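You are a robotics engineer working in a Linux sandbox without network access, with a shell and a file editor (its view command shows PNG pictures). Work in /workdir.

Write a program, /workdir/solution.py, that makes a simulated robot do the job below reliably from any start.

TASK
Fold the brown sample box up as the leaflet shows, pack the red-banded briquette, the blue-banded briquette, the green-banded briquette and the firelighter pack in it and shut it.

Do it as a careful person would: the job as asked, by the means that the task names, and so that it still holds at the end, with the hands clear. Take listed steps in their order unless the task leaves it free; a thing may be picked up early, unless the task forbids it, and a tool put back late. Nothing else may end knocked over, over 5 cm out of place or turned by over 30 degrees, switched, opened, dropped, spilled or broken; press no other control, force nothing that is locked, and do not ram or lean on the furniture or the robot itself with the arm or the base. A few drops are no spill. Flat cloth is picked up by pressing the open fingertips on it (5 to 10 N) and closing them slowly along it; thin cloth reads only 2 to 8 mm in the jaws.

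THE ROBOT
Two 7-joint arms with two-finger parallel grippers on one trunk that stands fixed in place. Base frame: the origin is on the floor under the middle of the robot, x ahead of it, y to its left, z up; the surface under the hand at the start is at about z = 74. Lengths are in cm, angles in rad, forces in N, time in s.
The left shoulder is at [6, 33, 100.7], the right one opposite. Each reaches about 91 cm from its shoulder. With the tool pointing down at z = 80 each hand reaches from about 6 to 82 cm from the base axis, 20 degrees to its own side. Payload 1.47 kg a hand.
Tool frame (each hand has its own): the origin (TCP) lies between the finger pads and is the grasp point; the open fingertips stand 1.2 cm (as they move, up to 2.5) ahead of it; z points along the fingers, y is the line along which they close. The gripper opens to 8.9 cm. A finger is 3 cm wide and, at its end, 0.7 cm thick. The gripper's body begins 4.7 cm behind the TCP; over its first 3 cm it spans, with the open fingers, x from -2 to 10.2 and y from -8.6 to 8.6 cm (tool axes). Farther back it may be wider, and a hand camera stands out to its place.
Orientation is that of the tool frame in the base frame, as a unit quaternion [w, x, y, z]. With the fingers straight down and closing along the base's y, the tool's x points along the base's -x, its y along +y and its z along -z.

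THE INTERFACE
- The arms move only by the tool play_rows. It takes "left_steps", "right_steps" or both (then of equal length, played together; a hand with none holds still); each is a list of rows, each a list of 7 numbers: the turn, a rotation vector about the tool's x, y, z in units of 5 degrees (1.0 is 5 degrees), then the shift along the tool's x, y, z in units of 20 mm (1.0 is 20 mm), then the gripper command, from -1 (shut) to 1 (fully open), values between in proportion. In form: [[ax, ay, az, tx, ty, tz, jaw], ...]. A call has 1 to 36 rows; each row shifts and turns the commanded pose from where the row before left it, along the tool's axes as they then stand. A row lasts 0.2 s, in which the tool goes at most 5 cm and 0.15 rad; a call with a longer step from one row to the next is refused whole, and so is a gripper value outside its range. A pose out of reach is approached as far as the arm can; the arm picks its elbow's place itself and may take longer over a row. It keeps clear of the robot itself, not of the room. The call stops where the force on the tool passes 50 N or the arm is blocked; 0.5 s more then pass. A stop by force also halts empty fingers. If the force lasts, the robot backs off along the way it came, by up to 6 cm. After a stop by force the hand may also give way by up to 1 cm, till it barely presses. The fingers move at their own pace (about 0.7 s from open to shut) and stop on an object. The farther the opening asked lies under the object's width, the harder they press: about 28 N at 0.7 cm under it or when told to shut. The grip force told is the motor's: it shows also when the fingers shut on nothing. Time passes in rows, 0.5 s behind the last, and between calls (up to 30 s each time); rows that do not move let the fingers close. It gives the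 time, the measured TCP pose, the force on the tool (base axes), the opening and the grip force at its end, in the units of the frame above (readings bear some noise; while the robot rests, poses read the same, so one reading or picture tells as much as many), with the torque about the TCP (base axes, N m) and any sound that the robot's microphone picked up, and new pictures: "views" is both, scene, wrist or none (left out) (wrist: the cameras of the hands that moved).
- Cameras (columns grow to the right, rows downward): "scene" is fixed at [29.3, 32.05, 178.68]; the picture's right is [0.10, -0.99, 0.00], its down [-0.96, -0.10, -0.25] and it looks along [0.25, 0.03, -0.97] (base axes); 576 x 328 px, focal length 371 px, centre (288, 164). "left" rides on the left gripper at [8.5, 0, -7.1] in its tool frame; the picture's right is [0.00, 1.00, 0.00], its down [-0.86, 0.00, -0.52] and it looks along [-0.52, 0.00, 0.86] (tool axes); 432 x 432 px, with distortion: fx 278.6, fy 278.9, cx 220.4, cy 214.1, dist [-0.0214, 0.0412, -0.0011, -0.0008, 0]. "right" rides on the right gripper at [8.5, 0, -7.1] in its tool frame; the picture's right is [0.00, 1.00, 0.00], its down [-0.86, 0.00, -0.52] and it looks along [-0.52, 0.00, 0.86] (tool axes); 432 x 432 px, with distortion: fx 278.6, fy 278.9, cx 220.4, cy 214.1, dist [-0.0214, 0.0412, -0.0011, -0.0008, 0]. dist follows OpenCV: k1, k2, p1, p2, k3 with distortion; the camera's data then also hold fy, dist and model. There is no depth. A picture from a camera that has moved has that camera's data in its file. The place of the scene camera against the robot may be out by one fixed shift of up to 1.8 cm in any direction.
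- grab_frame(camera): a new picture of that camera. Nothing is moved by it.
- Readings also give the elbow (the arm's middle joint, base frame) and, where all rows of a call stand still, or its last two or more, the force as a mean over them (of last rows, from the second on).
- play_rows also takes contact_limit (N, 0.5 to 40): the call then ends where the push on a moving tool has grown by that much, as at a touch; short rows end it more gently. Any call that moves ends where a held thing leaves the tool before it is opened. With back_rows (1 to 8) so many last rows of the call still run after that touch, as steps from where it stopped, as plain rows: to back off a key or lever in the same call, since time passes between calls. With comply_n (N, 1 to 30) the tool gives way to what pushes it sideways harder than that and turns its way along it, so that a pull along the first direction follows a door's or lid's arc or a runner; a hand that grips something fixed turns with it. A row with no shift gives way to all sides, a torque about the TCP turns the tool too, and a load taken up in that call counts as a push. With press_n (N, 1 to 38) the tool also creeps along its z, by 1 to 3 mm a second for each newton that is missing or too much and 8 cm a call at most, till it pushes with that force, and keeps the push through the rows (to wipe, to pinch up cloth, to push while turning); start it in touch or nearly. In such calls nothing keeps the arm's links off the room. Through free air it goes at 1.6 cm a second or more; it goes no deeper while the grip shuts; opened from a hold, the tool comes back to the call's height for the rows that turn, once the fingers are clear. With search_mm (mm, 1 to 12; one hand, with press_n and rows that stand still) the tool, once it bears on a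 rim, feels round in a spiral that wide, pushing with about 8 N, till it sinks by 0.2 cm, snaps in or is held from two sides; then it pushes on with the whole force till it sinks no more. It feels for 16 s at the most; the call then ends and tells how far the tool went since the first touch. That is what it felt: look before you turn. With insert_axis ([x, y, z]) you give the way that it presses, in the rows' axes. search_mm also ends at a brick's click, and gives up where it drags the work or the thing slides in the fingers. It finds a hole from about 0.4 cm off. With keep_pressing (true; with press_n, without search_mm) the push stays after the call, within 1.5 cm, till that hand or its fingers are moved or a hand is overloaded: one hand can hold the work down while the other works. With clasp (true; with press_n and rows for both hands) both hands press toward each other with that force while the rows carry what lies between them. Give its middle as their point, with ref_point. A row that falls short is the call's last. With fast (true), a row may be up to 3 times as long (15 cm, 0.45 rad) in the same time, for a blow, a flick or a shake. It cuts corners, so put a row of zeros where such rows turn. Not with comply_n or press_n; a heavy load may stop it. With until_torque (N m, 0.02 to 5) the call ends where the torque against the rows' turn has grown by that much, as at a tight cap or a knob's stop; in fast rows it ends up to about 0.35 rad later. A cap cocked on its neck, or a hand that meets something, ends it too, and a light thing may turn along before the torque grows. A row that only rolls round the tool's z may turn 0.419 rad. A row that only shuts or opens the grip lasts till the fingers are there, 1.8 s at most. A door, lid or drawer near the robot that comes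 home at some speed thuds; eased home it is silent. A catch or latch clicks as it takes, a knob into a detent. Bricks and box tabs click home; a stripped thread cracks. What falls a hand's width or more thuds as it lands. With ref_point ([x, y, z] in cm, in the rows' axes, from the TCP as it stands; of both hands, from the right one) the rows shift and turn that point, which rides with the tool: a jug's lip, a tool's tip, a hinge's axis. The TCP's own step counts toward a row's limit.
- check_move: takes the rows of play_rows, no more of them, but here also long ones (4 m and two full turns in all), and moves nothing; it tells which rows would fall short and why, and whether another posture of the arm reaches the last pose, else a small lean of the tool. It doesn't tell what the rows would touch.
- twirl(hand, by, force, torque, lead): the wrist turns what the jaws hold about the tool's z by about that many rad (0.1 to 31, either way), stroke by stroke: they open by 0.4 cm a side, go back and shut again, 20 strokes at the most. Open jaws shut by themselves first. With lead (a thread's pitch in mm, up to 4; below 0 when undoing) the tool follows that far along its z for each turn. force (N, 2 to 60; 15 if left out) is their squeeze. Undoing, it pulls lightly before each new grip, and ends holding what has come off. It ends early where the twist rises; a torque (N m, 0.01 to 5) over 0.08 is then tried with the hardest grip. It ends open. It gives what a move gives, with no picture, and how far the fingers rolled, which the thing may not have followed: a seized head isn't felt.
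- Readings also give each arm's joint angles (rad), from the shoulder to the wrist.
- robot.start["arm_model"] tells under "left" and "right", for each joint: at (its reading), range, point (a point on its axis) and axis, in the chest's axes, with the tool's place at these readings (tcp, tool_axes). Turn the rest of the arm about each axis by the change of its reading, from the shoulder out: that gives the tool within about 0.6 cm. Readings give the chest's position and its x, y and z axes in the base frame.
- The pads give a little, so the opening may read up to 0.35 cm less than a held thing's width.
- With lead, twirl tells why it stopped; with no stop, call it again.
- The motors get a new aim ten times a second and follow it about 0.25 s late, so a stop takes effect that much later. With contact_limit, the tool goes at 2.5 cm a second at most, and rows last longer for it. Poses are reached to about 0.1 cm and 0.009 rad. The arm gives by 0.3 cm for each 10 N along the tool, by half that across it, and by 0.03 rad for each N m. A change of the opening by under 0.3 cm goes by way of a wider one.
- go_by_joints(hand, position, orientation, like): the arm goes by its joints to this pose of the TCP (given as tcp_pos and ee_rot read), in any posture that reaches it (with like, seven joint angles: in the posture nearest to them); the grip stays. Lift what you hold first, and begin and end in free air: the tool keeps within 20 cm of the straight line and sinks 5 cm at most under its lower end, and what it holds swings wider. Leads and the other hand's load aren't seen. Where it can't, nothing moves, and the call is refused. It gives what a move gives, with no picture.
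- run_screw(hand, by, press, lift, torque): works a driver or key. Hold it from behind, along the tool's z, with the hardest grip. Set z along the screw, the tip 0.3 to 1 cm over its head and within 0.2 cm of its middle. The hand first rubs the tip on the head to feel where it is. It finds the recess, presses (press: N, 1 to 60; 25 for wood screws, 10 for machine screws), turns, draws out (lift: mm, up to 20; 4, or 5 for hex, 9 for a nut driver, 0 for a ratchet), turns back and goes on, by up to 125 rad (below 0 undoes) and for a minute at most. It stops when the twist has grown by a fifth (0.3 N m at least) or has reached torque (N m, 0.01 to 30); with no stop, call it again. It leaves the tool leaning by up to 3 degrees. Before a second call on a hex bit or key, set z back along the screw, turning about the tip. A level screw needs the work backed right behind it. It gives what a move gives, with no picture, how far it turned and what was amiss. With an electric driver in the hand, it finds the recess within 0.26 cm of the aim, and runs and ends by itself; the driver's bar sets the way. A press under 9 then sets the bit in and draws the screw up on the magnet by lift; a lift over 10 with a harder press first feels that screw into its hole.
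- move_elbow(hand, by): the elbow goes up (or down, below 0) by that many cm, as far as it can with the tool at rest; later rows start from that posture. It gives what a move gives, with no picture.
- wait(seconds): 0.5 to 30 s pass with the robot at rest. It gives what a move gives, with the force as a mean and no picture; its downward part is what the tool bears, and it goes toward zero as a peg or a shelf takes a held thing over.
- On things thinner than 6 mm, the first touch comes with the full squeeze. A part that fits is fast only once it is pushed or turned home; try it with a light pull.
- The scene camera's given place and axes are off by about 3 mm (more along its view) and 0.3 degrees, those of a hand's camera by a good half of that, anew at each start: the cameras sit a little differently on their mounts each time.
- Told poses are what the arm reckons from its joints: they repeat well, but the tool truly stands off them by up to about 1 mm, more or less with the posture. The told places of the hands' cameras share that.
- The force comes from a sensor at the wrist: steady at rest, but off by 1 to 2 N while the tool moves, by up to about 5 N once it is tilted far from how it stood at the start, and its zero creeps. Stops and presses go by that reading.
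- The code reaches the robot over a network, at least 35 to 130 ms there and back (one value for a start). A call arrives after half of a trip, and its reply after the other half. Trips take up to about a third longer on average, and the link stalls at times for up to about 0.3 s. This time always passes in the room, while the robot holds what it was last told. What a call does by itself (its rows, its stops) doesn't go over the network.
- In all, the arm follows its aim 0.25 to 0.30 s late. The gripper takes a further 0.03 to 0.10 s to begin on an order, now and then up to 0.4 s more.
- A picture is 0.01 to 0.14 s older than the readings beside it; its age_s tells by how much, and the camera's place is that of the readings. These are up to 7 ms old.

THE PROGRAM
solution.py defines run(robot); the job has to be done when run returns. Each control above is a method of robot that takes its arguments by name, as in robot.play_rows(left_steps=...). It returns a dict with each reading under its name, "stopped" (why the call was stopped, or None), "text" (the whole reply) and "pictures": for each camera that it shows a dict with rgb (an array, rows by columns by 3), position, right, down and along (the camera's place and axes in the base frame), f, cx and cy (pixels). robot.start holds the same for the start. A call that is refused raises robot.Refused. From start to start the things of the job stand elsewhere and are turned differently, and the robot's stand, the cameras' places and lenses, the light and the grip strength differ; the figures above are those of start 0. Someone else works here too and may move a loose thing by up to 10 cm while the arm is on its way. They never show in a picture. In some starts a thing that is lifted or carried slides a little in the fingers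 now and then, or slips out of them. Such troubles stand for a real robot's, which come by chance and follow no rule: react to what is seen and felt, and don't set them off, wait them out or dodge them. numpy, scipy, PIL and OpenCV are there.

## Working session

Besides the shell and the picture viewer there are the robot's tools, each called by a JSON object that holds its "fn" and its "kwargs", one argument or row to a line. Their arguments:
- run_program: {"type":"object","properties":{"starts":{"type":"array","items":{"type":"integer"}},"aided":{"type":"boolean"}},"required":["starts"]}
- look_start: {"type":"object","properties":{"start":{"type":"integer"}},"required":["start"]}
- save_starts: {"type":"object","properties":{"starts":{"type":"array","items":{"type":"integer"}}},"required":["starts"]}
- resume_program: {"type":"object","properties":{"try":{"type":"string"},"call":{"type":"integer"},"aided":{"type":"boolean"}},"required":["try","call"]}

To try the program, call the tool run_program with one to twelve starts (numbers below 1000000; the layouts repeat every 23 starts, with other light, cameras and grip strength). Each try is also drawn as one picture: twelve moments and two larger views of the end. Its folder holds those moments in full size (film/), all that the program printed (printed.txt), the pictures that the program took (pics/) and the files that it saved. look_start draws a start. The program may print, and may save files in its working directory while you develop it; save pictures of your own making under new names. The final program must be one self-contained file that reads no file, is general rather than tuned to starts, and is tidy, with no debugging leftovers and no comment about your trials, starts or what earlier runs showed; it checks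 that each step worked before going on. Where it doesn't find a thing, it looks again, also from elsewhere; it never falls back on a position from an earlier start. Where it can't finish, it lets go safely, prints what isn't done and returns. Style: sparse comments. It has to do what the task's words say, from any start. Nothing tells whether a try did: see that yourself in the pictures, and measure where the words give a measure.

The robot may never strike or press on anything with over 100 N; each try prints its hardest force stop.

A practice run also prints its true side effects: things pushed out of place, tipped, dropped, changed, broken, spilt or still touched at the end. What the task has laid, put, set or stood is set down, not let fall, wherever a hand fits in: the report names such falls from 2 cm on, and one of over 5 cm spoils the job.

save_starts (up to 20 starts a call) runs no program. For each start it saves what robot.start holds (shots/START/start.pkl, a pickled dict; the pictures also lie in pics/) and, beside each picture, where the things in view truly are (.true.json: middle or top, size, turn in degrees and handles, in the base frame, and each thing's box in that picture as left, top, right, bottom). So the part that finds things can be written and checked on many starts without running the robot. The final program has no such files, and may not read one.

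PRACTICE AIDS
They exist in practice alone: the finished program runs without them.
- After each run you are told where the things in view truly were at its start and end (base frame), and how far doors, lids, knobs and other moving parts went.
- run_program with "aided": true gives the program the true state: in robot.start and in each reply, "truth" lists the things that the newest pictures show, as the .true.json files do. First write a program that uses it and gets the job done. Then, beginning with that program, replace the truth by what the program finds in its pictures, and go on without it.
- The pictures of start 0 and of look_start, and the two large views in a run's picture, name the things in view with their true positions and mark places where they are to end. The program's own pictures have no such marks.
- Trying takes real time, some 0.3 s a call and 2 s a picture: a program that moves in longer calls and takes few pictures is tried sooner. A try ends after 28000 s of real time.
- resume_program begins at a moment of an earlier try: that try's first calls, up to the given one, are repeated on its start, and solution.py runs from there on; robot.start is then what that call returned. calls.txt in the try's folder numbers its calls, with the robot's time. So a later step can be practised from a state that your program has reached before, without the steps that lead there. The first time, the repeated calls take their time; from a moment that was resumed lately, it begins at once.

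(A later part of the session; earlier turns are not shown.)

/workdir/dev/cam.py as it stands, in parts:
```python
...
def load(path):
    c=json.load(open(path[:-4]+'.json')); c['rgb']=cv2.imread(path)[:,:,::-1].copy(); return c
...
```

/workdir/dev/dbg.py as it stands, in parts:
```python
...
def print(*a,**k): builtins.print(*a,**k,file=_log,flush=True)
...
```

```bash
cd /workdir && cat dev/dbg.py dev/b.sh dev/log.sh && cat dev/f1.py dev/f2.py dev/f3.py
```

```text
import builtins
_log=open('log.txt','w')
np.set_printoptions(precision=2, suppress=True, linewidth=200)
def print(*a,**k): builtins.print(*a,**k,file=_log,flush=True)
SH={'right side':'RS','left side':'LS','right front ear':'RFE','left front ear':'LFE','right back ear':'RBE','left back ear':'LBE','front wall':'FW','wall top':'WT','inner wall':'IW','back wall':'BW','lid':'LID','lid flap':'FLAP','left lid wing':'LW','right lid wing':'RW'}
def truth(a): return {t['name']:t for t in a.last.get('truth',[])}
def tbox(a):
    b=truth(a)['brown sample box']; return Place(b['centre'][0],b['centre'][1],b['yaw'])
def tr(a,tag='',box=None,keys=None):
    T=truth(a); o=[]; b=T.get('brown sample box')
    if b: o.append(f"box({b['centre'][0]},{b['centre'][1]},{b['yaw']:.0f}"+(f" tilt{b['tilt']}" if b['tilt'] else '')+')')
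    for k,v in SH.items():
        t=T.get('brown sample box '+k)
        if t and (abs(t['now'])>=1.5 if keys is None else v in keys.split()): o.append(f"{v}={t['now']:.0f}")
    for h in HANDS:
        f=a.force(h)
        if np.linalg.norm(f)>.8: o.append(h[0]+'F'+str(np.round(f@box.R if box else f,1)))
    snd=[l for l in a.last['text'].split('\n') if 'sound' in l or 'heard' in l or 'click' in l]
    print(f"{a.last['clock']:.0f}s",tag,' '.join(o),*snd)
_note=Arms.note
def note(self,reply):
    _note(self,reply)
    m=re.findall(r'[^.\n]*(?:lick|hud|rack|sound|hear)[^.\n]*',reply['text'])
    if m or reply['stopped']: print('   >>',reply['stopped'],m)
Arms.note=note
_play=Arms.play
def play(self,paths,*x,**o):
    s=_play(self,paths,*x,**o)
    if s and 'short' in s:
        print('TEXT',self.last['text'][:60],'...',self.last['text'][-260:].replace('\n',' | '))
        for h in HANDS: print(h,self.pose(h)[0],np.degrees(self.last[h+'_joint angles']).round(),self.last[h+'_elbow'])
        for h,p in paths.items():
            print('goal',h,p[-1][0])
            try: print('CHECK',self.robot.check_move(**{h+'_steps':self.rows(h,p[-1:])})['text'])
            except Exception as e: print(e)
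    return s
Arms.play=play
_st=Arms.straighten
def st(self,hand,p,R):
    q=self.joints(hand); t=self.last['clock']; _st(self,hand,p,R)
    if self.last['clock']!=t: print('   straighten',hand,np.degrees(q).round(),'->',np.degrees(self.joints(hand)).round(),f"{self.last['clock']-t:.1f}s miss",np.linalg.norm(p-self.pose(hand)[0]).round(2))
Arms.straighten=st
#!/bin/bash
cd /workdir; cat src/a_core.py src/d_fold.py dev/dbg.py "$@" > solution.py; python3 -m py_compile solution.py; date
#!/bin/bash
cd /workdir; d=$(ls -d runs/* | sort -t/ -k2 -n | tail -1); echo $d; date; grep -v 'as much as was asked.*\[\]' $d/log.txt | sed -E 's/ (RS|LS|LFE|RFE|FW|WT|IW|LBE|RBE)=(8[5-9]|9[0-5])\b//g' | cut -c1-${W:-220}; tail -1 $d/printed.txt 2>/dev/null | cut -c1-300; tail -1 $d/calls.txt

def press(a,hand,box,u,v,force,cam):
    R=box.tool((0,0,-1),cam)
    a.travel(hand,box.pose((u,v,1.2),R,(0,0,1.2),OPEN),8)
    if not a.touch(hand,-1.6*UP): raise Trouble('no card')
    a.rest(hand,6,press_n=force,keep_pressing=True)

def drag(a,hand,goal,cam,at=(0,4),force=8):
    for k in range(5):
        box=tbox(a); d=goal.origin-box.origin; dy=wrap(goal.yaw-box.yaw)
        if np.linalg.norm(d)<.35 and abs(dy)<1.5: break
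        if k==0: press(a,hand,box,*at,force,cam); box=tbox(a)
        p,R=a.pose(hand); loc=box.local(p); m=goal.point(loc)-p
        m=m@R; m=R@(m*vec(1.6,1.2,0))
        a.move(hand,(p+m,turn(UP,1.2*dy)@R),step=1.2,spin=3,press_n=force,keep_pressing=True)
        tr(a,'drag'); print('  moved',a.pose(hand)[0]-p,'at',tbox(a).local(a.pose(hand)[0]))
    a.shift(hand,2*UP)
    return tbox(a)

def enter(a,hand,goal,back=4.5):
    p,R,w=goal
    a.travel(hand,(p-back*R[:,2],R,w),9)
    if a.touch(hand,back*R[:,2],5,.5): raise Trouble('blocked')

def side(a,box,s,top=175):
    hand='right' if s>0 else 'left'
    f=Flap(box,(s*10.15,-7.0,.15),(s,0,0),4.92,(0,1,0))
    def at(t,clear=0): return f.finger(t,ramp(t,(70,30),(140,15)),ramp(t,(60,2.3),(100,1.2)),ramp(t,(60,0),(110,7)),clear)
    enter(a,hand,at(0,.7)); tr(a,'ready',box)
    for ts in (range(0,31,5),range(37,136,7),(140,145,150,155),(160,165,170),(175,180)):
        a.move(hand,*[at(t,-.2*(t<60)) for t in ts],step=.9); tr(a,f'side {ts[-1]}',box)
    a.move(hand,at(150),at(130),at(110),(at(100)[0]+box.way(s*2.5,0,3),None),step=1.5); tr(a,'free',box)

def ear(a,box,s,e,sg=80,top=150):
    hand='right' if s>0 else 'left'
    ax=vec(s*cos(sg),0,sin(sg)); n=vec(-s*sin(sg),0,cos(sg)); o=vec(0,e,0)
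    R=box.tool(-ax,(0,1,0)); h=vec(s*10.15,e*7.07,.15)
    def at(t,r=3.8,up=0):
        d=o*cos(t)+n*sin(t); m=o*sin(t)-n*cos(t)
        sup=1.5*abs(sin(t))+1.1*abs(cos(t))+.15
        return box.pose(h+r*d+sup*m+(up+np.interp(t,(0,60),(2.6,1.2)))*ax,R,(0,0,2.45),0)
    a.travel(hand,at(-35,up=4),9); 
    a.move(hand,at(-35),step=2)
    for ts in (range(-20,91,10),list(range(100,top,10))+[top]*3):
        a.move(hand,*[at(t) for t in ts],step=1); tr(a,f'ear {ts[-1]}',box)
    a.move(hand,at(top-25),at(top-50),at(top-65),at(top-75,up=5.5),step=1.5); tr(a,'free',box)

def pinch(a,box,s,v=3.5,force=12):
    hand='right' if s>0 else 'left'
    R=box.tool((0,0,-1),(0,1,0))
    def at(u,z,w): return box.pose((s*u,v,z),R,(0,0,tip_reach(w)),w)
    a.travel(hand,at(11.4,6.5,5.5),9)
    a.move(hand,at(11.4,.9,5.5),at(10.15,.8,1.2),at(10.15,.8,1.2),step=1.5)
    if not a.touch(hand,-1.0*UP): raise Trouble('no base')
    a.rest(hand,4,width=0,press_n=force,keep_pressing=True)
    a.rest(hand,3,press_n=force,keep_pressing=True)

def carry(a,hand,box,goal,**o):
    p,R=a.aim[hand]; loc=box.local(p); rel=box.R.T@R; way=[]
    n=int(abs(goal.yaw-box.yaw)/6)+1
    for t in np.arange(1,n+1)/n:
        m=Place(*(box.origin+(goal.origin-box.origin)*t)[:2],box.yaw+(goal.yaw-box.yaw)*t)
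        way.append((m.point(loc),m.R@rel))
    a.move(hand,*way,step=1.5,**o)

def front(a,box,hand='right'):
    f=Flap(box,(0,-7.4,.15),(0,-1,0),10.2,(-1,0,0))
    def at(t,clear=0): return f.finger(t,ramp(t,(60,30),(90,10)),2.3,ramp(t,(60,2),(85,-5)),clear)
    enter(a,hand,at(0,.8)); tr(a,'ready',box)
    a.move(hand,*[at(t,-.25*(t<60)) for t in range(0,96,5)],step=1); tr(a,'up',box)
    def roll(t):
        k=min(t*.8,88)
        f=Flap(box,(0,-7.4+.67*sin(k),5.07+.67*cos(k)),UP,4.6,(-1,0,0),(0,1,0))
        return f.finger(t,ramp(t,(0,80),(60,90),(120,90),(160,97)),ramp(t,(140,1.2),(170,.7)),-5)
    for fs in (range(15,90,8),(90,95,100,105,110,115,120),(110,100,90)):
        a.move(hand,*[roll(f) for f in fs],step=.4); tr(a,f'roll {fs[-1]}',box)
    def jaws(t,tilt,w=None,r=3.3):
        q=vec(-6.73+r*sin(t)-.15*cos(t),5.07+r*cos(t)+.15*sin(t))
        w=(q[0]+7.6)/cos(tilt) if w is None else w
        return box.pose((5,*q),box.tool((0,sin(tilt),-cos(tilt)),(-1,0,0)),(0,w/2,tip_reach(w)),w)
    box=tbox(a)
    a.move(hand,*[jaws(90,0,w) for w in np.arange(.5,5.6,.5)]); tr(a,'open',box)
    a.move(hand,jaws(90,15,5.5),jaws(90,25,5.5),jaws(95,25),*[jaws(f,ramp(f,(110,25),(155,0)),r=ramp(f,(100,3.5),(150,4.3))) for f in range(100,157,7)],step=.4,spin=4); tr(a,f'jaws {a.width(hand)}',box)
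    def clamp(v,tilt=0,z=.8,w=0): return box.pose((5,v,z),box.tool((0,sin(tilt),-cos(tilt)),(-1,0,0)),(0,0,2.5),w)
    def st(t): tr(a,f'{t} w={a.width(hand)} {box.local(a.pose(hand)[0]+2.5*a.pose(hand)[1][:,2])}',box)
    a.move(hand,clamp(-6.6,-8,.3,2.2),clamp(-6.6,-8,.3,2.2),step=.3,spin=3); st('low')
    for k in range(3):
        a.move(hand,*[clamp(-7.5,-8,.5)]*3,step=.3,spin=3); st('clamp')
        for t in (-3,2,7,12):
            a.move(hand,clamp(-7.4,t,.9),clamp(-7.4,t,.9),step=.3,spin=3); st(f'rock {t}')
            if a.width(hand)<1.1: break
        if a.width(hand)<1.1: break
    a.picture('right')
    if a.width(hand)>1.1:
        a.move(hand,clamp(-6.8,0,.6),step=.3,spin=3)
        a.note(a.robot.twirl(hand=hand,by=.1,force=60)); st('twirl'); print(a.last['text'][-400:]); a.aim[hand]=a.pose(hand)
    p=a.aim[hand]; a.move(hand,(None,None,3),(None,None,3)); a.shift(hand,-7*p[1][:,2]); tr(a,'free',box); a.picture('right')

def seat(a,box,u=5.3):
    R=box.tool((0,0,-1),(-1,0,0))
    a.travel('right',box.pose((u,-7.1,6.2),R,(0,0,2.45),0),9)
    if not a.touch('right',-1.5*UP): raise Trouble('no wall')
    a.rest('right',6,press_n=22); tr(a,f'seat {box.local(a.pose("right")[0])}',box)
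    a.shift('right',4*UP)

def let_go(a,hand,w=3.5,up=8):
    a.shift(hand,.4*UP); a.rest(hand,2,width=w); a.shift(hand,up*UP)

def pinch_front(a,hand,box,u,cam,force=12):
    R=box.tool((0,0,-1),cam)
    def at(z,w): return box.pose((u,-7.07,z),R,(0,0,tip_reach(w)),w)
    a.travel(hand,at(6.5,4),10)
    a.move(hand,at(1.0,4),at(.9,1.6),at(.9,1.6),step=1.5)
    if not a.touch(hand,-1.1*UP): raise Trouble('no base')
    a.rest(hand,4,width=0,press_n=force,keep_pressing=True)
    a.rest(hand,3,press_n=force,keep_pressing=True)

class Held:
    def __init__(self,a,hand,box):
        a.shift(hand,.4*UP)
        p,R=a.pose(hand); a.aim[hand]=p,R; self.loc=box.local(p); self.rel=box.R.T@R
    def at(self,m,k=0):
        edge=vec(0,-7.55,0); P=turn((1,0,0),k)
        return m.point(edge+P@(self.loc-edge)+min(.5,k/10)*UP),m.R@P@self.rel

def swing(a,hand,h,box,goal,pitch=12):
    n=int(abs(goal.yaw-box.yaw)/6)+1
    mid=[Place(*(box.origin+(goal.origin-box.origin)*t)[:2],box.yaw+(goal.yaw-box.yaw)*t) for t in np.arange(n+1)/n]
    a.move(hand,h.at(box,pitch/2),*[h.at(m,pitch) for m in mid],step=2.5,carrying=True)

def back(a,box,held,pitch=12,edge=13.5,rho=9.2,top=96,t0=30):
    hand='right'
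    def at(t,clear=0):
        tilt=ramp(t,(30,48),(60,60)); R=box.tool((sin(tilt),0,-cos(tilt)),(0,1,0))
        return box.pose((-edge-clear,7.4+rho*cos(t),rho*sin(t)),R,(-1.5,1.2*np.sign(R[2,1]),2.45-ramp(t,(30,3.2),(60,2.5))),0)
    a.travel(hand,at(t0,4),16); a.move(hand,at(t0),step=1); tr(a,'ready',box)
    a.move('left',held.at(box,pitch/2),held.at(box,0),step=1,spin=3); a.rest('left',7,press_n=14,keep_pressing=True); tr(a,'down',box)
    for ts in (range(t0+5,61,5),range(65,86,5),list(range(90,top,5))+[top,top]):
        a.move(hand,*[at(t) for t in ts],step=2.2); tr(a,f'back {ts[-1]}',box)
    a.move(hand,*[at(t) for t in range(top-7,69,-7)],at(70,1.5),at(70,4.5),step=2); tr(a,'free',box)

def squeeze(a,box,s):
    hand='right' if s>0 else 'left'
    R=box.tool((0,0,-1),(0,1,0))
    def at(v,z,w,out=.4): return box.pose((s*(10.3+out-w/2),v,z),R,(0,0,tip_reach(w)),w)
    a.travel(hand,at(10.8,6.5,3.5),9)
    a.move(hand,at(10.8,2.4,3.5),at(3.0,2.4,3.5),step=1.2)
    a.move(hand,*[at(3,2.4,w,.05) for w in (3,2.5,2,1.5,1.5,1.5)]); tr(a,f'squeezed {a.width(hand)}',box)
    a.move(hand,*[at(3,2.4,w) for w in (2.5,3.5,4.5,4.5)],at(3,7,4.5),step=1.5); tr(a,'free',box)

def flatten(a,box,hand='right',u=-5):
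    def at(t,r=10,off=0):
        R=box.tool((ramp(t,(0,0),(40,.35)),-ramp(t,(0,0),(40,.15))*-1,-1),(-1,0,0))
        return box.pose((u,7.4+r*cos(t)-off*sin(t),.3+r*sin(t)+off*cos(t)),R,(0,0,2.45),0)
    a.travel(hand,at(75),22)
    a.move(hand,*[at(t,off=.6) for t in range(70,-1,-7)],step=1.5); tr(a,'flat',box)
    a.rest(hand,8,press_n=22,keep_pressing=True); tr(a,f'held {box.local(a.pose(hand)[0])}',box)

def hold(a,hand,box,u,v,cam,force=22):
    R=box.tool((0,0,-1),cam)
    a.travel(hand,box.pose((u,v,1.5),R,(0,0,2.45),0),9)
    if not a.touch(hand,-2*UP,6): raise Trouble('no card')
    a.rest(hand,6,press_n=force,keep_pressing=True)

def wing(a,box,s,top=170):
    hand='left' if s>0 else 'right'
    f=Flap(box,(s*9.68,22.8,.15),(s,0,0),4.15,(0,-1,0))
    def at(t,clear=0): return f.finger(t,ramp(t,(70,30),(140,15)),ramp(t,(60,2.2),(100,1.1)),ramp(t,(60,0),(110,4)),clear)
    enter(a,hand,at(0,.7)); tr(a,'ready',box)
    for ts in (range(0,61,6),range(67,136,8),(142,150,158,165),(top,top,top)):
        a.move(hand,*[at(t,-.2*(t<60)) for t in ts],step=.9); tr(a,f'wing {ts[-1]}',box)
    a.move(hand,at(150),at(130),at(110),at(90),(at(80)[0]+box.way(s*2,0,3),None),step=1.5); tr(a,'free',box)

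def flap(a,box,hand='right',top=100,u=-5):
    f=Flap(box,(u,26.18,.15),(0,1,0),3.97,(1,0,0))
    def at(t,clear=0): return f.finger(t,ramp(t,(90,24),(140,15)),ramp(t,(60,2.2),(100,1.1)),0,clear)
    enter(a,hand,at(0,.7)); tr(a,'ready',box)
    for ts in (range(0,61,6),list(range(67,top,8))+[top,top]):
        a.move(hand,*[at(t,-.2*(t<60)) for t in ts],step=.9); tr(a,f'flap {ts[-1]}',box)
    a.move(hand,*[at(t) for t in range(top-20,55,-20)],(at(55)[0]+box.way(0,1,4),None),step=1.5); tr(a,'free',box)

def pack(a,box,name,u):
    t=START[name]; yaw=wrap(t['yaw'],180); R=downward(yaw); c=vec(*t['centre'][:2],TABLE)
    def at(z,w): return c+(z+tip_reach(w))*UP,R,w
    a.travel('left',at(5,6.5),12)
    z=1.1 if 'briq' in name else .8
    a.move('left',at(z+.4,6.5),at(z,4.2),(None,None,2.5),(None,None,2.5),(None,None,2.5),step=2); w=a.width('left')
    f0=a.force('left')
    R2=box.tool((0,0,-1),(0,-1,0))
    def to(h,w=2.5): return box.pose((u,.2,.3+z+h),R2,(0,0,tip_reach(3.5)),w)
    a.travel('left',to(7),11.5,carrying=True); a.rest('left',3); print(name,w,a.width('left'),'weight',a.force('left'))
    a.move('left',to(.5),step=1.5); a.touch('left',-.8*UP,4); tr(a,f'down {box.local(a.pose("left")[0])}',box)
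    a.rest('left',3,width=w+.7); a.shift('left',7*UP,step=1.5)
    print([(k[:5],box.local(vec(*v['centre']))) for k,v in truth(a).items() if 'briq' in k or 'pack' in k])
START={'red-banded briquette':dict(centre=[46.5,36.4],yaw=-24),'blue-banded briquette':dict(centre=[53.5,46.6],yaw=-35),'green-banded briquette':dict(centre=[66.3,36.1],yaw=-9),'firelighter pack':dict(centre=[70.2,46.2],yaw=-40)}

TIP=np.array([(x,s*y,z) for x in (-1.5,1.5) for s in (-1,1) for y,z in ((.6,2.45),(1.2,1.4))])
def against(box,where,normal,R,gap=0):
    n=box.way(normal); c=(TIP-(0,0,2.45))@R.T@n
    return box.pose(vec(*where)+vec(*normal)*(gap-c.min()),R,(0,0,2.45),0)

def close(a,box,hold=23):
    Rl=box.tool((0,sin(20),-cos(20)),(0,-1,0))
    def stop(c): return box.pose((-2,-7.6-c,4.0),Rl,(-1.5,0,1.2),OPEN)
    a.travel('left',stop(1.5),10); a.move('left',stop(0),step=1); tr(a,'stop',box)
    def hook(t,clear=0):
        tilt=ramp(t,(30,48),(60,60)); R=box.tool((sin(tilt),0,-cos(tilt)),(0,-1,0)); rho=ramp(t,(30,9.2),(70,12.9))
        return box.pose((-9.85-clear,7.4+rho*cos(t),rho*sin(t)),R,(1.5,1.2*np.sign(R[2,1]),2.45-ramp(t,(30,3.2),(60,2.8))),0)
    def lid(th,gap=0):
        s=ramp(th,(23,5.5),(90,8)); tilt=ramp(th,(40,52),(70,60)); R=box.tool((sin(tilt),0,-cos(tilt)),(0,-1,0))
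        return against(box,(-7,7.4-s*cos(th),5.07+s*sin(th)),(0,sin(th),cos(th)),R,.15+gap)
    a.travel('right',hook(22,4),16); a.move('right',hook(22),step=1); tr(a,'ready',box); print(np.degrees(a.joints('right')))
    a.move('right',*[hook(t) for t in range(27,86,5)],step=2.2); tr(a,f'back',box)
    for ts in ((90,85,80,75),(70,65,60),(55,50,45),(40,35,30),(26,hold,hold)):
        a.move('right',*[lid(t) for t in ts],step=.6); tr(a,f'lid {ts[-1]}',box)
    Rv=box.tool((0,0,-1),(0,-1,0))
    def push(v): return box.pose((-.5,v,5.55),Rv,(-1.5,0,1.2),OPEN)
    a.move('left',stop(1),push(-9.8),step=2); a.picture('left')
    for v in (-8,-7.2,-6.6,-6.1):
        a.move('left',push(v),step=.4); tr(a,f'flap {v}',box)
    a.picture('left')
    for ts,v in (((20,17,15),-6.2),((13,11,9),-6.7),((6,3),-7.5)):
        pl=a.path('left',[push(v)],9)
        a.play({'right':a.path('right',[lid(t) for t in ts],.3),'left':pl*1}); tr(a,f'lid {ts[-1]}',box)
    a.shift('left',box.way(0,-2,1),step=1); tr(a,'left off',box)
    for g in (0,-.3,-.6,-.9):
        a.move('right',lid(0,g),lid(0,g),step=.3); tr(a,f'press {g}',box)
    a.shift('right',9*UP,step=1); tr(a,'off',box)
    for k in range(2):
        a.note(a.robot.wait(seconds=5)); a.rest('right',1); tr(a,'wait',box)
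    a.picture('left'); a.picture('scene')
```

```bash
cd /workdir && for f in e10 e14 e16 e21 e23; do echo "#### $f"; cat dev/$f.py; done; ls dev; ls; ls tries 2>/dev/null | tail -5
```

```text
#### e10

def run(robot):
    a=Arms(robot); box=tbox(a); tr(a)
    a.travel('right',(vec(42,-12,92),downward(0),0))
    box=drag(a,'left',Place(43.3,14.3,-90),(-1,0,0),(-3,7))
    press(a,'left',box,-4,1.5,15,(-1,0,0)); box=tbox(a); tr(a,'hold',box)
    side(a,box,1)
    a.shift('left',3*UP)
    a.travel('left',(vec(42,36,90),downward(0),0))
    press(a,'right',box,5,1.5,15,(1,0,0)); box=tbox(a); tr(a,'pressed',box)
    side(a,box,-1)
    for e in (-1,1): ear(a,box,-1,e)
    pinch(a,box,-1); box=tbox(a); tr(a,'pinched',box); print(box.local(a.pose('left')[0]),a.width('left'))
    a.shift('right',9*UP)
    for e in (1,-1): ear(a,box,1,e)
    a.picture('scene')
    carry(a,'left',box,Place(48,14.3,-90),press_n=3); a.rest('left',5,press_n=12,keep_pressing=True); box=tbox(a); tr(a,'moved',box)
    front(a,box)
    a.picture('scene')
#### e14

def run(robot):
    a=Arms(robot); box=tbox(a); tr(a)
    squeeze(a,box,1)
    R=box.tool((0,0,-1),(0,-1,0))
    a.travel('right',box.pose((5.3,-7.1,6.2),box.tool((0,0,-1),(1,0,0)),(0,0,2.45),0),9); a.touch('right',-1.5*UP); a.rest('right',6,press_n=16,keep_pressing=True)
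    let_go(a,'left'); box=tbox(a)
    squeeze(a,box,-1)
    a.shift('right',3*UP)
    a.travel('right',(vec(40,-15,94),downward(0),0)); box=tbox(a)
    pinch_front(a,'left',box,0,(-1,0,0)); box=tbox(a); tr(a,f'pinched {a.width("left")}',box)
    h=Held(a,'left',box); goal=Place(59.5,14.5,-270)
    swing(a,'left',h,box,goal); tr(a,'turned',box)
    back(a,goal,h); box=tbox(a)
    flatten(a,box)
    let_go(a,'left'); box=tbox(a); tr(a,'left off',box)
    wing(a,box,1)
    a.picture('scene')
    hold(a,'left',box,6,16.5,(0,-1,0)) if 0 else None
#### e16

def run(robot):
    a=Arms(robot); box=tbox(a); tr(a); a.pressed['right']=True
    a.shift('right',4*UP); a.travel('right',(vec(38,-12,100),downward(0),0),12); a.travel('left',(vec(42,30,100),downward(0),0),12)
    hold(a,'left',box,4,17,(1,0,0)); box=tbox(a); tr(a,'held',box)
    wing(a,box,-1)
    flap(a,box)
    a.travel('right',(vec(38,-15,92),downward(0),0),14)
    a.shift('left',4*UP); box=tbox(a)
    pinch_front(a,'left',box,0,(-1,0,0)); box=tbox(a); tr(a,f'pinched {a.width("left")}',box)
    h=Held(a,'left',box); goal=Place(49.5,14.5,90)
    swing(a,'left',h,box,goal)
    back(a,goal,h,edge=9.85); box=tbox(a)
    a.travel('right',(vec(38,-15,92),downward(0),0),14)
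    let_go(a,'left'); box=tbox(a); tr(a,'left off',box)
    for n,u in (('firelighter pack',-6.4),('red-banded briquette',6.5),('blue-banded briquette',2.4),('green-banded briquette',-1.7)):
        pack(a,box,n,u)
    a.travel('left',(vec(55,36,96),downward(0),0),14); tr(a,'packed')
    a.picture('scene')
#### e21

def run(robot):
    a=Arms(robot); box=tbox(a); tr(a); a.pressed['right']=True
    a.shift('right',4*UP); a.travel('right',(vec(38,-12,100),downward(0),0),12); a.travel('left',(vec(42,30,100),downward(0),0),12)
    hold(a,'left',box,4,17,(1,0,0)); box=tbox(a); tr(a,'held',box)
    wing(a,box,-1)
    flap(a,box,top=148)
    a.travel('right',(vec(38,-15,92),downward(0),0),14)
    a.shift('left',4*UP); box=tbox(a)
    pinch_front(a,'left',box,0,(-1,0,0)); box=tbox(a); tr(a,f'pinched {a.width("left")}',box)
    h=Held(a,'left',box); goal=Place(49.5,14.5,90)
    swing(a,'left',h,box,goal)
    back(a,goal,h,edge=9.85); box=tbox(a)
    let_go(a,'left'); box=tbox(a); tr(a,'left off',box)
    close(a,box)
#### e23

def run(robot):
    a=Arms(robot); box=Place(49.8,14.5,90); tr(a)
    a.travel('right',(vec(38,-15,92),downward(0),0),14)
    for n,u in (('firelighter pack',-6.6),('red-banded briquette',-1.55),('blue-banded briquette',2.5),('green-banded briquette',6.55)):
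        pack(a,box,n,u)
    a.picture('left')
    close(a,box)
b.sh
cam.py
col.py
dbg.py
e1.py
e10.py
e11.py
e12.py
e13.py
e14.py
e15.py
e16.py
e2.py
e20.py
e21.py
e22.py
e23.py
e3.py
e4.py
e5.py
e6.py
e7.py
e8.py
e9.py
f1.py
f2.py
f3.py
f3_ok.py
ik1.py
ik2.py
kin.py
log.sh
mont.py
v0.py
v1.py
v2.py
v3.py
v4.py
xlib.py
__pycache__
dev
pics
runs
shots
solution.py
src
start0
tab.py
tab2.py
tmp
```

```bash
cd /workdir && cat dev/v0.py dev/v2.py dev/v4.py dev/mont.py dev/cam.py; ls runs | tail -8; ls runs/041*; python3 - <<'E'
import pickle
L=pickle.load(open('tmp/lay.pkl','rb'))
print(type(L)); print(L[0] if isinstance(L,list) else list(L.items())[0])
E
```

```text
import pickle,json,sys,time
for f in ('a_core','b_see'): exec(open(f'/workdir/src/{f}.py').read())
sys.path.insert(0,'/workdir/dev'); from col import things
np.set_printoptions(precision=2,suppress=True,linewidth=200)
def truebox(T):
    b=T['brown sample box']; A=[];B=[]
    L={'back wall':(0,9.86),'front wall':(0,-9.86),'inner wall':(0,-15.42),'lid':(0,19.25),'left side':(-12.61,0),'right side':(12.61,0)}
    A=[(0,0)];B=[b['centre'][:2]]
    for k,v in L.items():
        if 'brown sample box '+k in T: A.append(v);B.append(T['brown sample box '+k]['centre'][:2])
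    A=np.array(A)@(1,1j);B=np.array(B)@(1,1j); r=((B-B.mean())*np.conj(A-A.mean())).sum(); r/=abs(r); o=B.mean()-r*A.mean()
    return Place(o.real,o.imag,np.degrees(np.angle(r)))
def draw(shot,fit,sc=2):
    im=cv2.resize(shot.rgb.astype(np.uint8),None,fx=sc,fy=sc,interpolation=cv2.INTER_CUBIC); m=cv2.resize(np.uint8(shot.clear),None,fx=sc,fy=sc)
    im[m==0]=im[m==0]*.6+(0,0,60)
    r=Rim(shot,fit.box,fit.folds); r.match(fit.box,fit.folds,3); px=shot.project(fit.box.points(r.points(fit.folds)))
    ok=r.found&(np.linalg.norm(px-r.edges,axis=1)<1.2)
    for p,o,v in zip(px,ok,r.visible):
        if v: cv2.circle(im,tuple(np.int32((p+.5)*sc*8-4)),10,(0,255,0) if o else (255,0,0),-1,cv2.LINE_AA,3)
    return im
if __name__=='__main__':
  E=[];ims=[]
  for i in range(23):
    s=pickle.load(open(f'shots/{i}/start.pkl','rb')); tb=truebox(things(i)); t=time.time()
    shots=[Shot(s['pictures'][h],np.zeros(6)) for h in HANDS]
    for q in shots: q.clear[255:,:135]=q.clear[255:,305:]=q.clear[412:]=False
    b=search_box(shots,Place(50,18,-90),{},24,180,2); b=search_box(shots,b,{},3,9); t1=time.time()-t
    f=Fit(shots[1:],b,{}); e=np.r_[(f.box.origin-tb.origin)[:2],wrap(f.box.yaw-tb.yaw)]; E.append(e)
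    print(i,e,f.hits,round(f.share,2),f.sure,f'{t1:.1f} {time.time()-t-t1:.1f}')
    if i in (3,12): ims.append(draw(shots[1],f))
  print(np.mean(E,0),np.std(E,0)); cv2.imwrite('tmp/m.png',np.hstack(ims)[...,::-1])
exec(open('/workdir/dev/v0.py').read().split("if __name__")[0])
import warnings; warnings.simplefilter('ignore')
E=[];L={}
for i in range(23):
    s=pickle.load(open(f'shots/{i}/start.pkl','rb')); T=things(i); tb=truebox(T); t=time.time()
    shots=[Shot(s['pictures'][h],np.zeros(6)) for h in HANDS]
    for q in shots: q.clear[255:,:135]=q.clear[255:,305:]=q.clear[412:]=False
    tab=find_corner(shots); t1=time.time()-t
    if tab is None: print(i,'no corner'); continue
    f=Fit(shots,tb,{}) if 1 else max([Fit(shots,b,{},reaches=(20,12,7,4)) for b in search_box(shots,Place(50,18,-90),{},24,180,2,4)],key=lambda f:f.hits)
    q=shots[0]; P=tab.points(grid(np.arange(2,35),np.arange(35,75))); q.white=vec(*[np.nanmedian(q.at(q.logs[...,k],P)) for k in range(3)])
    o=[]
    for n in ITEMS:
        p=find_item(q,n,tab); tt=T[n]
        if p is None: o.append('None'); continue
        e=np.r_[p.local(vec(*tt['centre']))[:2],wrap(p.yaw-tt['yaw'],180)]; E.append(e); o.append(str(e.round(1)))
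    L[i]=(tab.origin[:2],tb.origin[:2],tb.yaw,[(T[n]['centre'][:2],T[n]['yaw']) for n in ITEMS])
    print(i,*o,f'{time.time()-t:.1f}')
print(np.mean(E,0),np.std(E,0)); pickle.dump(L,open('tmp/lay.pkl','wb'))
exec(open('/workdir/dev/v0.py').read().split("if __name__")[0])
L=pickle.load(open('tmp/lay.pkl','rb'))
def foot(c,yaw): return Place(*c,yaw).points(grid(np.linspace(-4.75,4.75,11),np.linspace(-1.75,1.75,3)).reshape(-1,3))[:,:2]
def dist(box,P):
    return min(-cv2.pointPolygonTest(cv2.convexHull(np.float32(s[:,:2])),tuple(map(float,p)),True) for s in solids(box,{}) for p in P[::2])
for i,(c,o,yaw,its) in L.items():
    b=Place(*o,yaw); g=Place(c[0]+4.3,c[1]+18.5,-90); m0,m1=b.point(0,6,0),g.point(0,6,0); dy=wrap(g.yaw-b.yaw)
    path=[]
    for t in np.linspace(0,1,8):
        y=yaw+dy*t; path.append(Place(*(m0+(m1-m0)*t-Place(0,0,y).way(0,6,0))[:2],y))
    F=[foot(*k) for k in its]
    gaps=[np.linalg.norm(F[a][:,None]-F[k][None],axis=2).min() for a in range(4) for k in range(a)]
    print(i,'move',(m1-m0)[:2].round(),round(dy),'start',round(min(dist(b,f) for f in F),1),'path',np.array([min(dist(p,f) for p in path[1:]) for f in F]).round(1),'gap',round(min(gaps),1),'X',round(min(k[0][0] for k in its)-c[0]),round(max(k[0][0] for k in its)-c[0]),'Y',round(max(k[0][1] for k in its)-c[1]))
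import sys
from PIL import Image
# mont.py out cols scale [rot] files...
out,cols,sc=sys.argv[1],int(sys.argv[2]),float(sys.argv[3]); f=sys.argv[4:]; rot=0
if f[0]=='rot': rot=180; f=f[1:]
ims=[Image.open(a).convert('RGB') for a in f]
ims=[(i.rotate(rot) if 'scene' not in a else i).resize((int(i.width*sc),int(i.height*sc)),Image.LANCZOS) for i,a in zip(ims,f)]
w=max(i.width for i in ims);h=max(i.height for i in ims)
W=Image.new('RGB',(w*cols,h*((len(ims)+cols-1)//cols)))
for k,i in enumerate(ims): W.paste(i,((k%cols)*w,(k//cols)*h))
W.save(out)
import numpy as np, cv2, json
def load(path):
    c=json.load(open(path[:-4]+'.json')); c['rgb']=cv2.imread(path)[:,:,::-1].copy(); return c
def proj(c,P):
    P=np.asarray(P,float); d=P-np.array(c['position']); z=d@np.array(c['along']); x=d@np.array(c['right'])/z; y=d@np.array(c['down'])/z
    if 'dist' in c:
        k1,k2,p1,p2,k3=c['dist']; r=x*x+y*y; g=1+k1*r+k2*r*r+k3*r**3
        x,y=x*g+2*p1*x*y+p2*(r+2*x*x), y*g+p1*(r+2*y*y)+2*p2*x*y
    return np.stack([c['f']*x+c['cx'],c.get('fy',c['f'])*y+c['cy']],-1)
def rect(c,o,a,b,ra,rb,s,grid=1,gain=1):
    A,Bb=np.meshgrid(np.arange(ra[0],ra[1],1/s),np.arange(rb[0],rb[1],1/s))
    uv=proj(c,np.array(o)+A[...,None]*np.array(a)+Bb[...,None]*np.array(b)).astype(np.float32)
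    im=cv2.remap(c['rgb'],uv[...,0]-.5,uv[...,1]-.5,cv2.INTER_CUBIC)
    im=np.clip(im*float(gain),0,255).astype(np.uint8)
    if grid:
        ov=im.copy()
        for t in range(int(np.ceil(ra[0])),int(ra[1])+1,grid):
            X=int((t-ra[0])*s); cv2.line(ov,(X,0),(X,im.shape[0]),(255,255,0) if t%5==0 else (0,255,255),1)
        for t in range(int(np.ceil(rb[0])),int(rb[1])+1,grid):
            Y=int((t-rb[0])*s); cv2.line(ov,(0,Y),(im.shape[1],Y),(255,255,0) if t%5==0 else (0,255,255),1)
        im=cv2.addWeighted(im,.75,ov,.25,0)
        for t in range(int(np.ceil(ra[0]/5))*5,int(ra[1])+1,5): cv2.putText(im,str(t),(int((t-ra[0])*s),12),0,.5,(255,0,0),1)
        for t in range(int(np.ceil(rb[0]/5))*5,int(rb[1])+1,5): cv2.putText(im,str(t),(0,int((t-rb[0])*s)),0,.5,(255,0,0),1)
    return im
034_start0
035_start0
036_start0
037_start0
038_start0
039_start0
040_start0
041_start0
calls.txt
film
film.png
log.txt
pics
printed.txt
solution.py
<class 'dict'>
(0, (array([38.81829648, -3.69831904]), array([54.35989419, 17.65564548]), -95.08275471131272, [([46.5, 36.4], -24.0), ([53.5, 46.6], -35.0), ([66.3, 36.1], -9.0), ([70.2, 46.2], -40.0)]))
```

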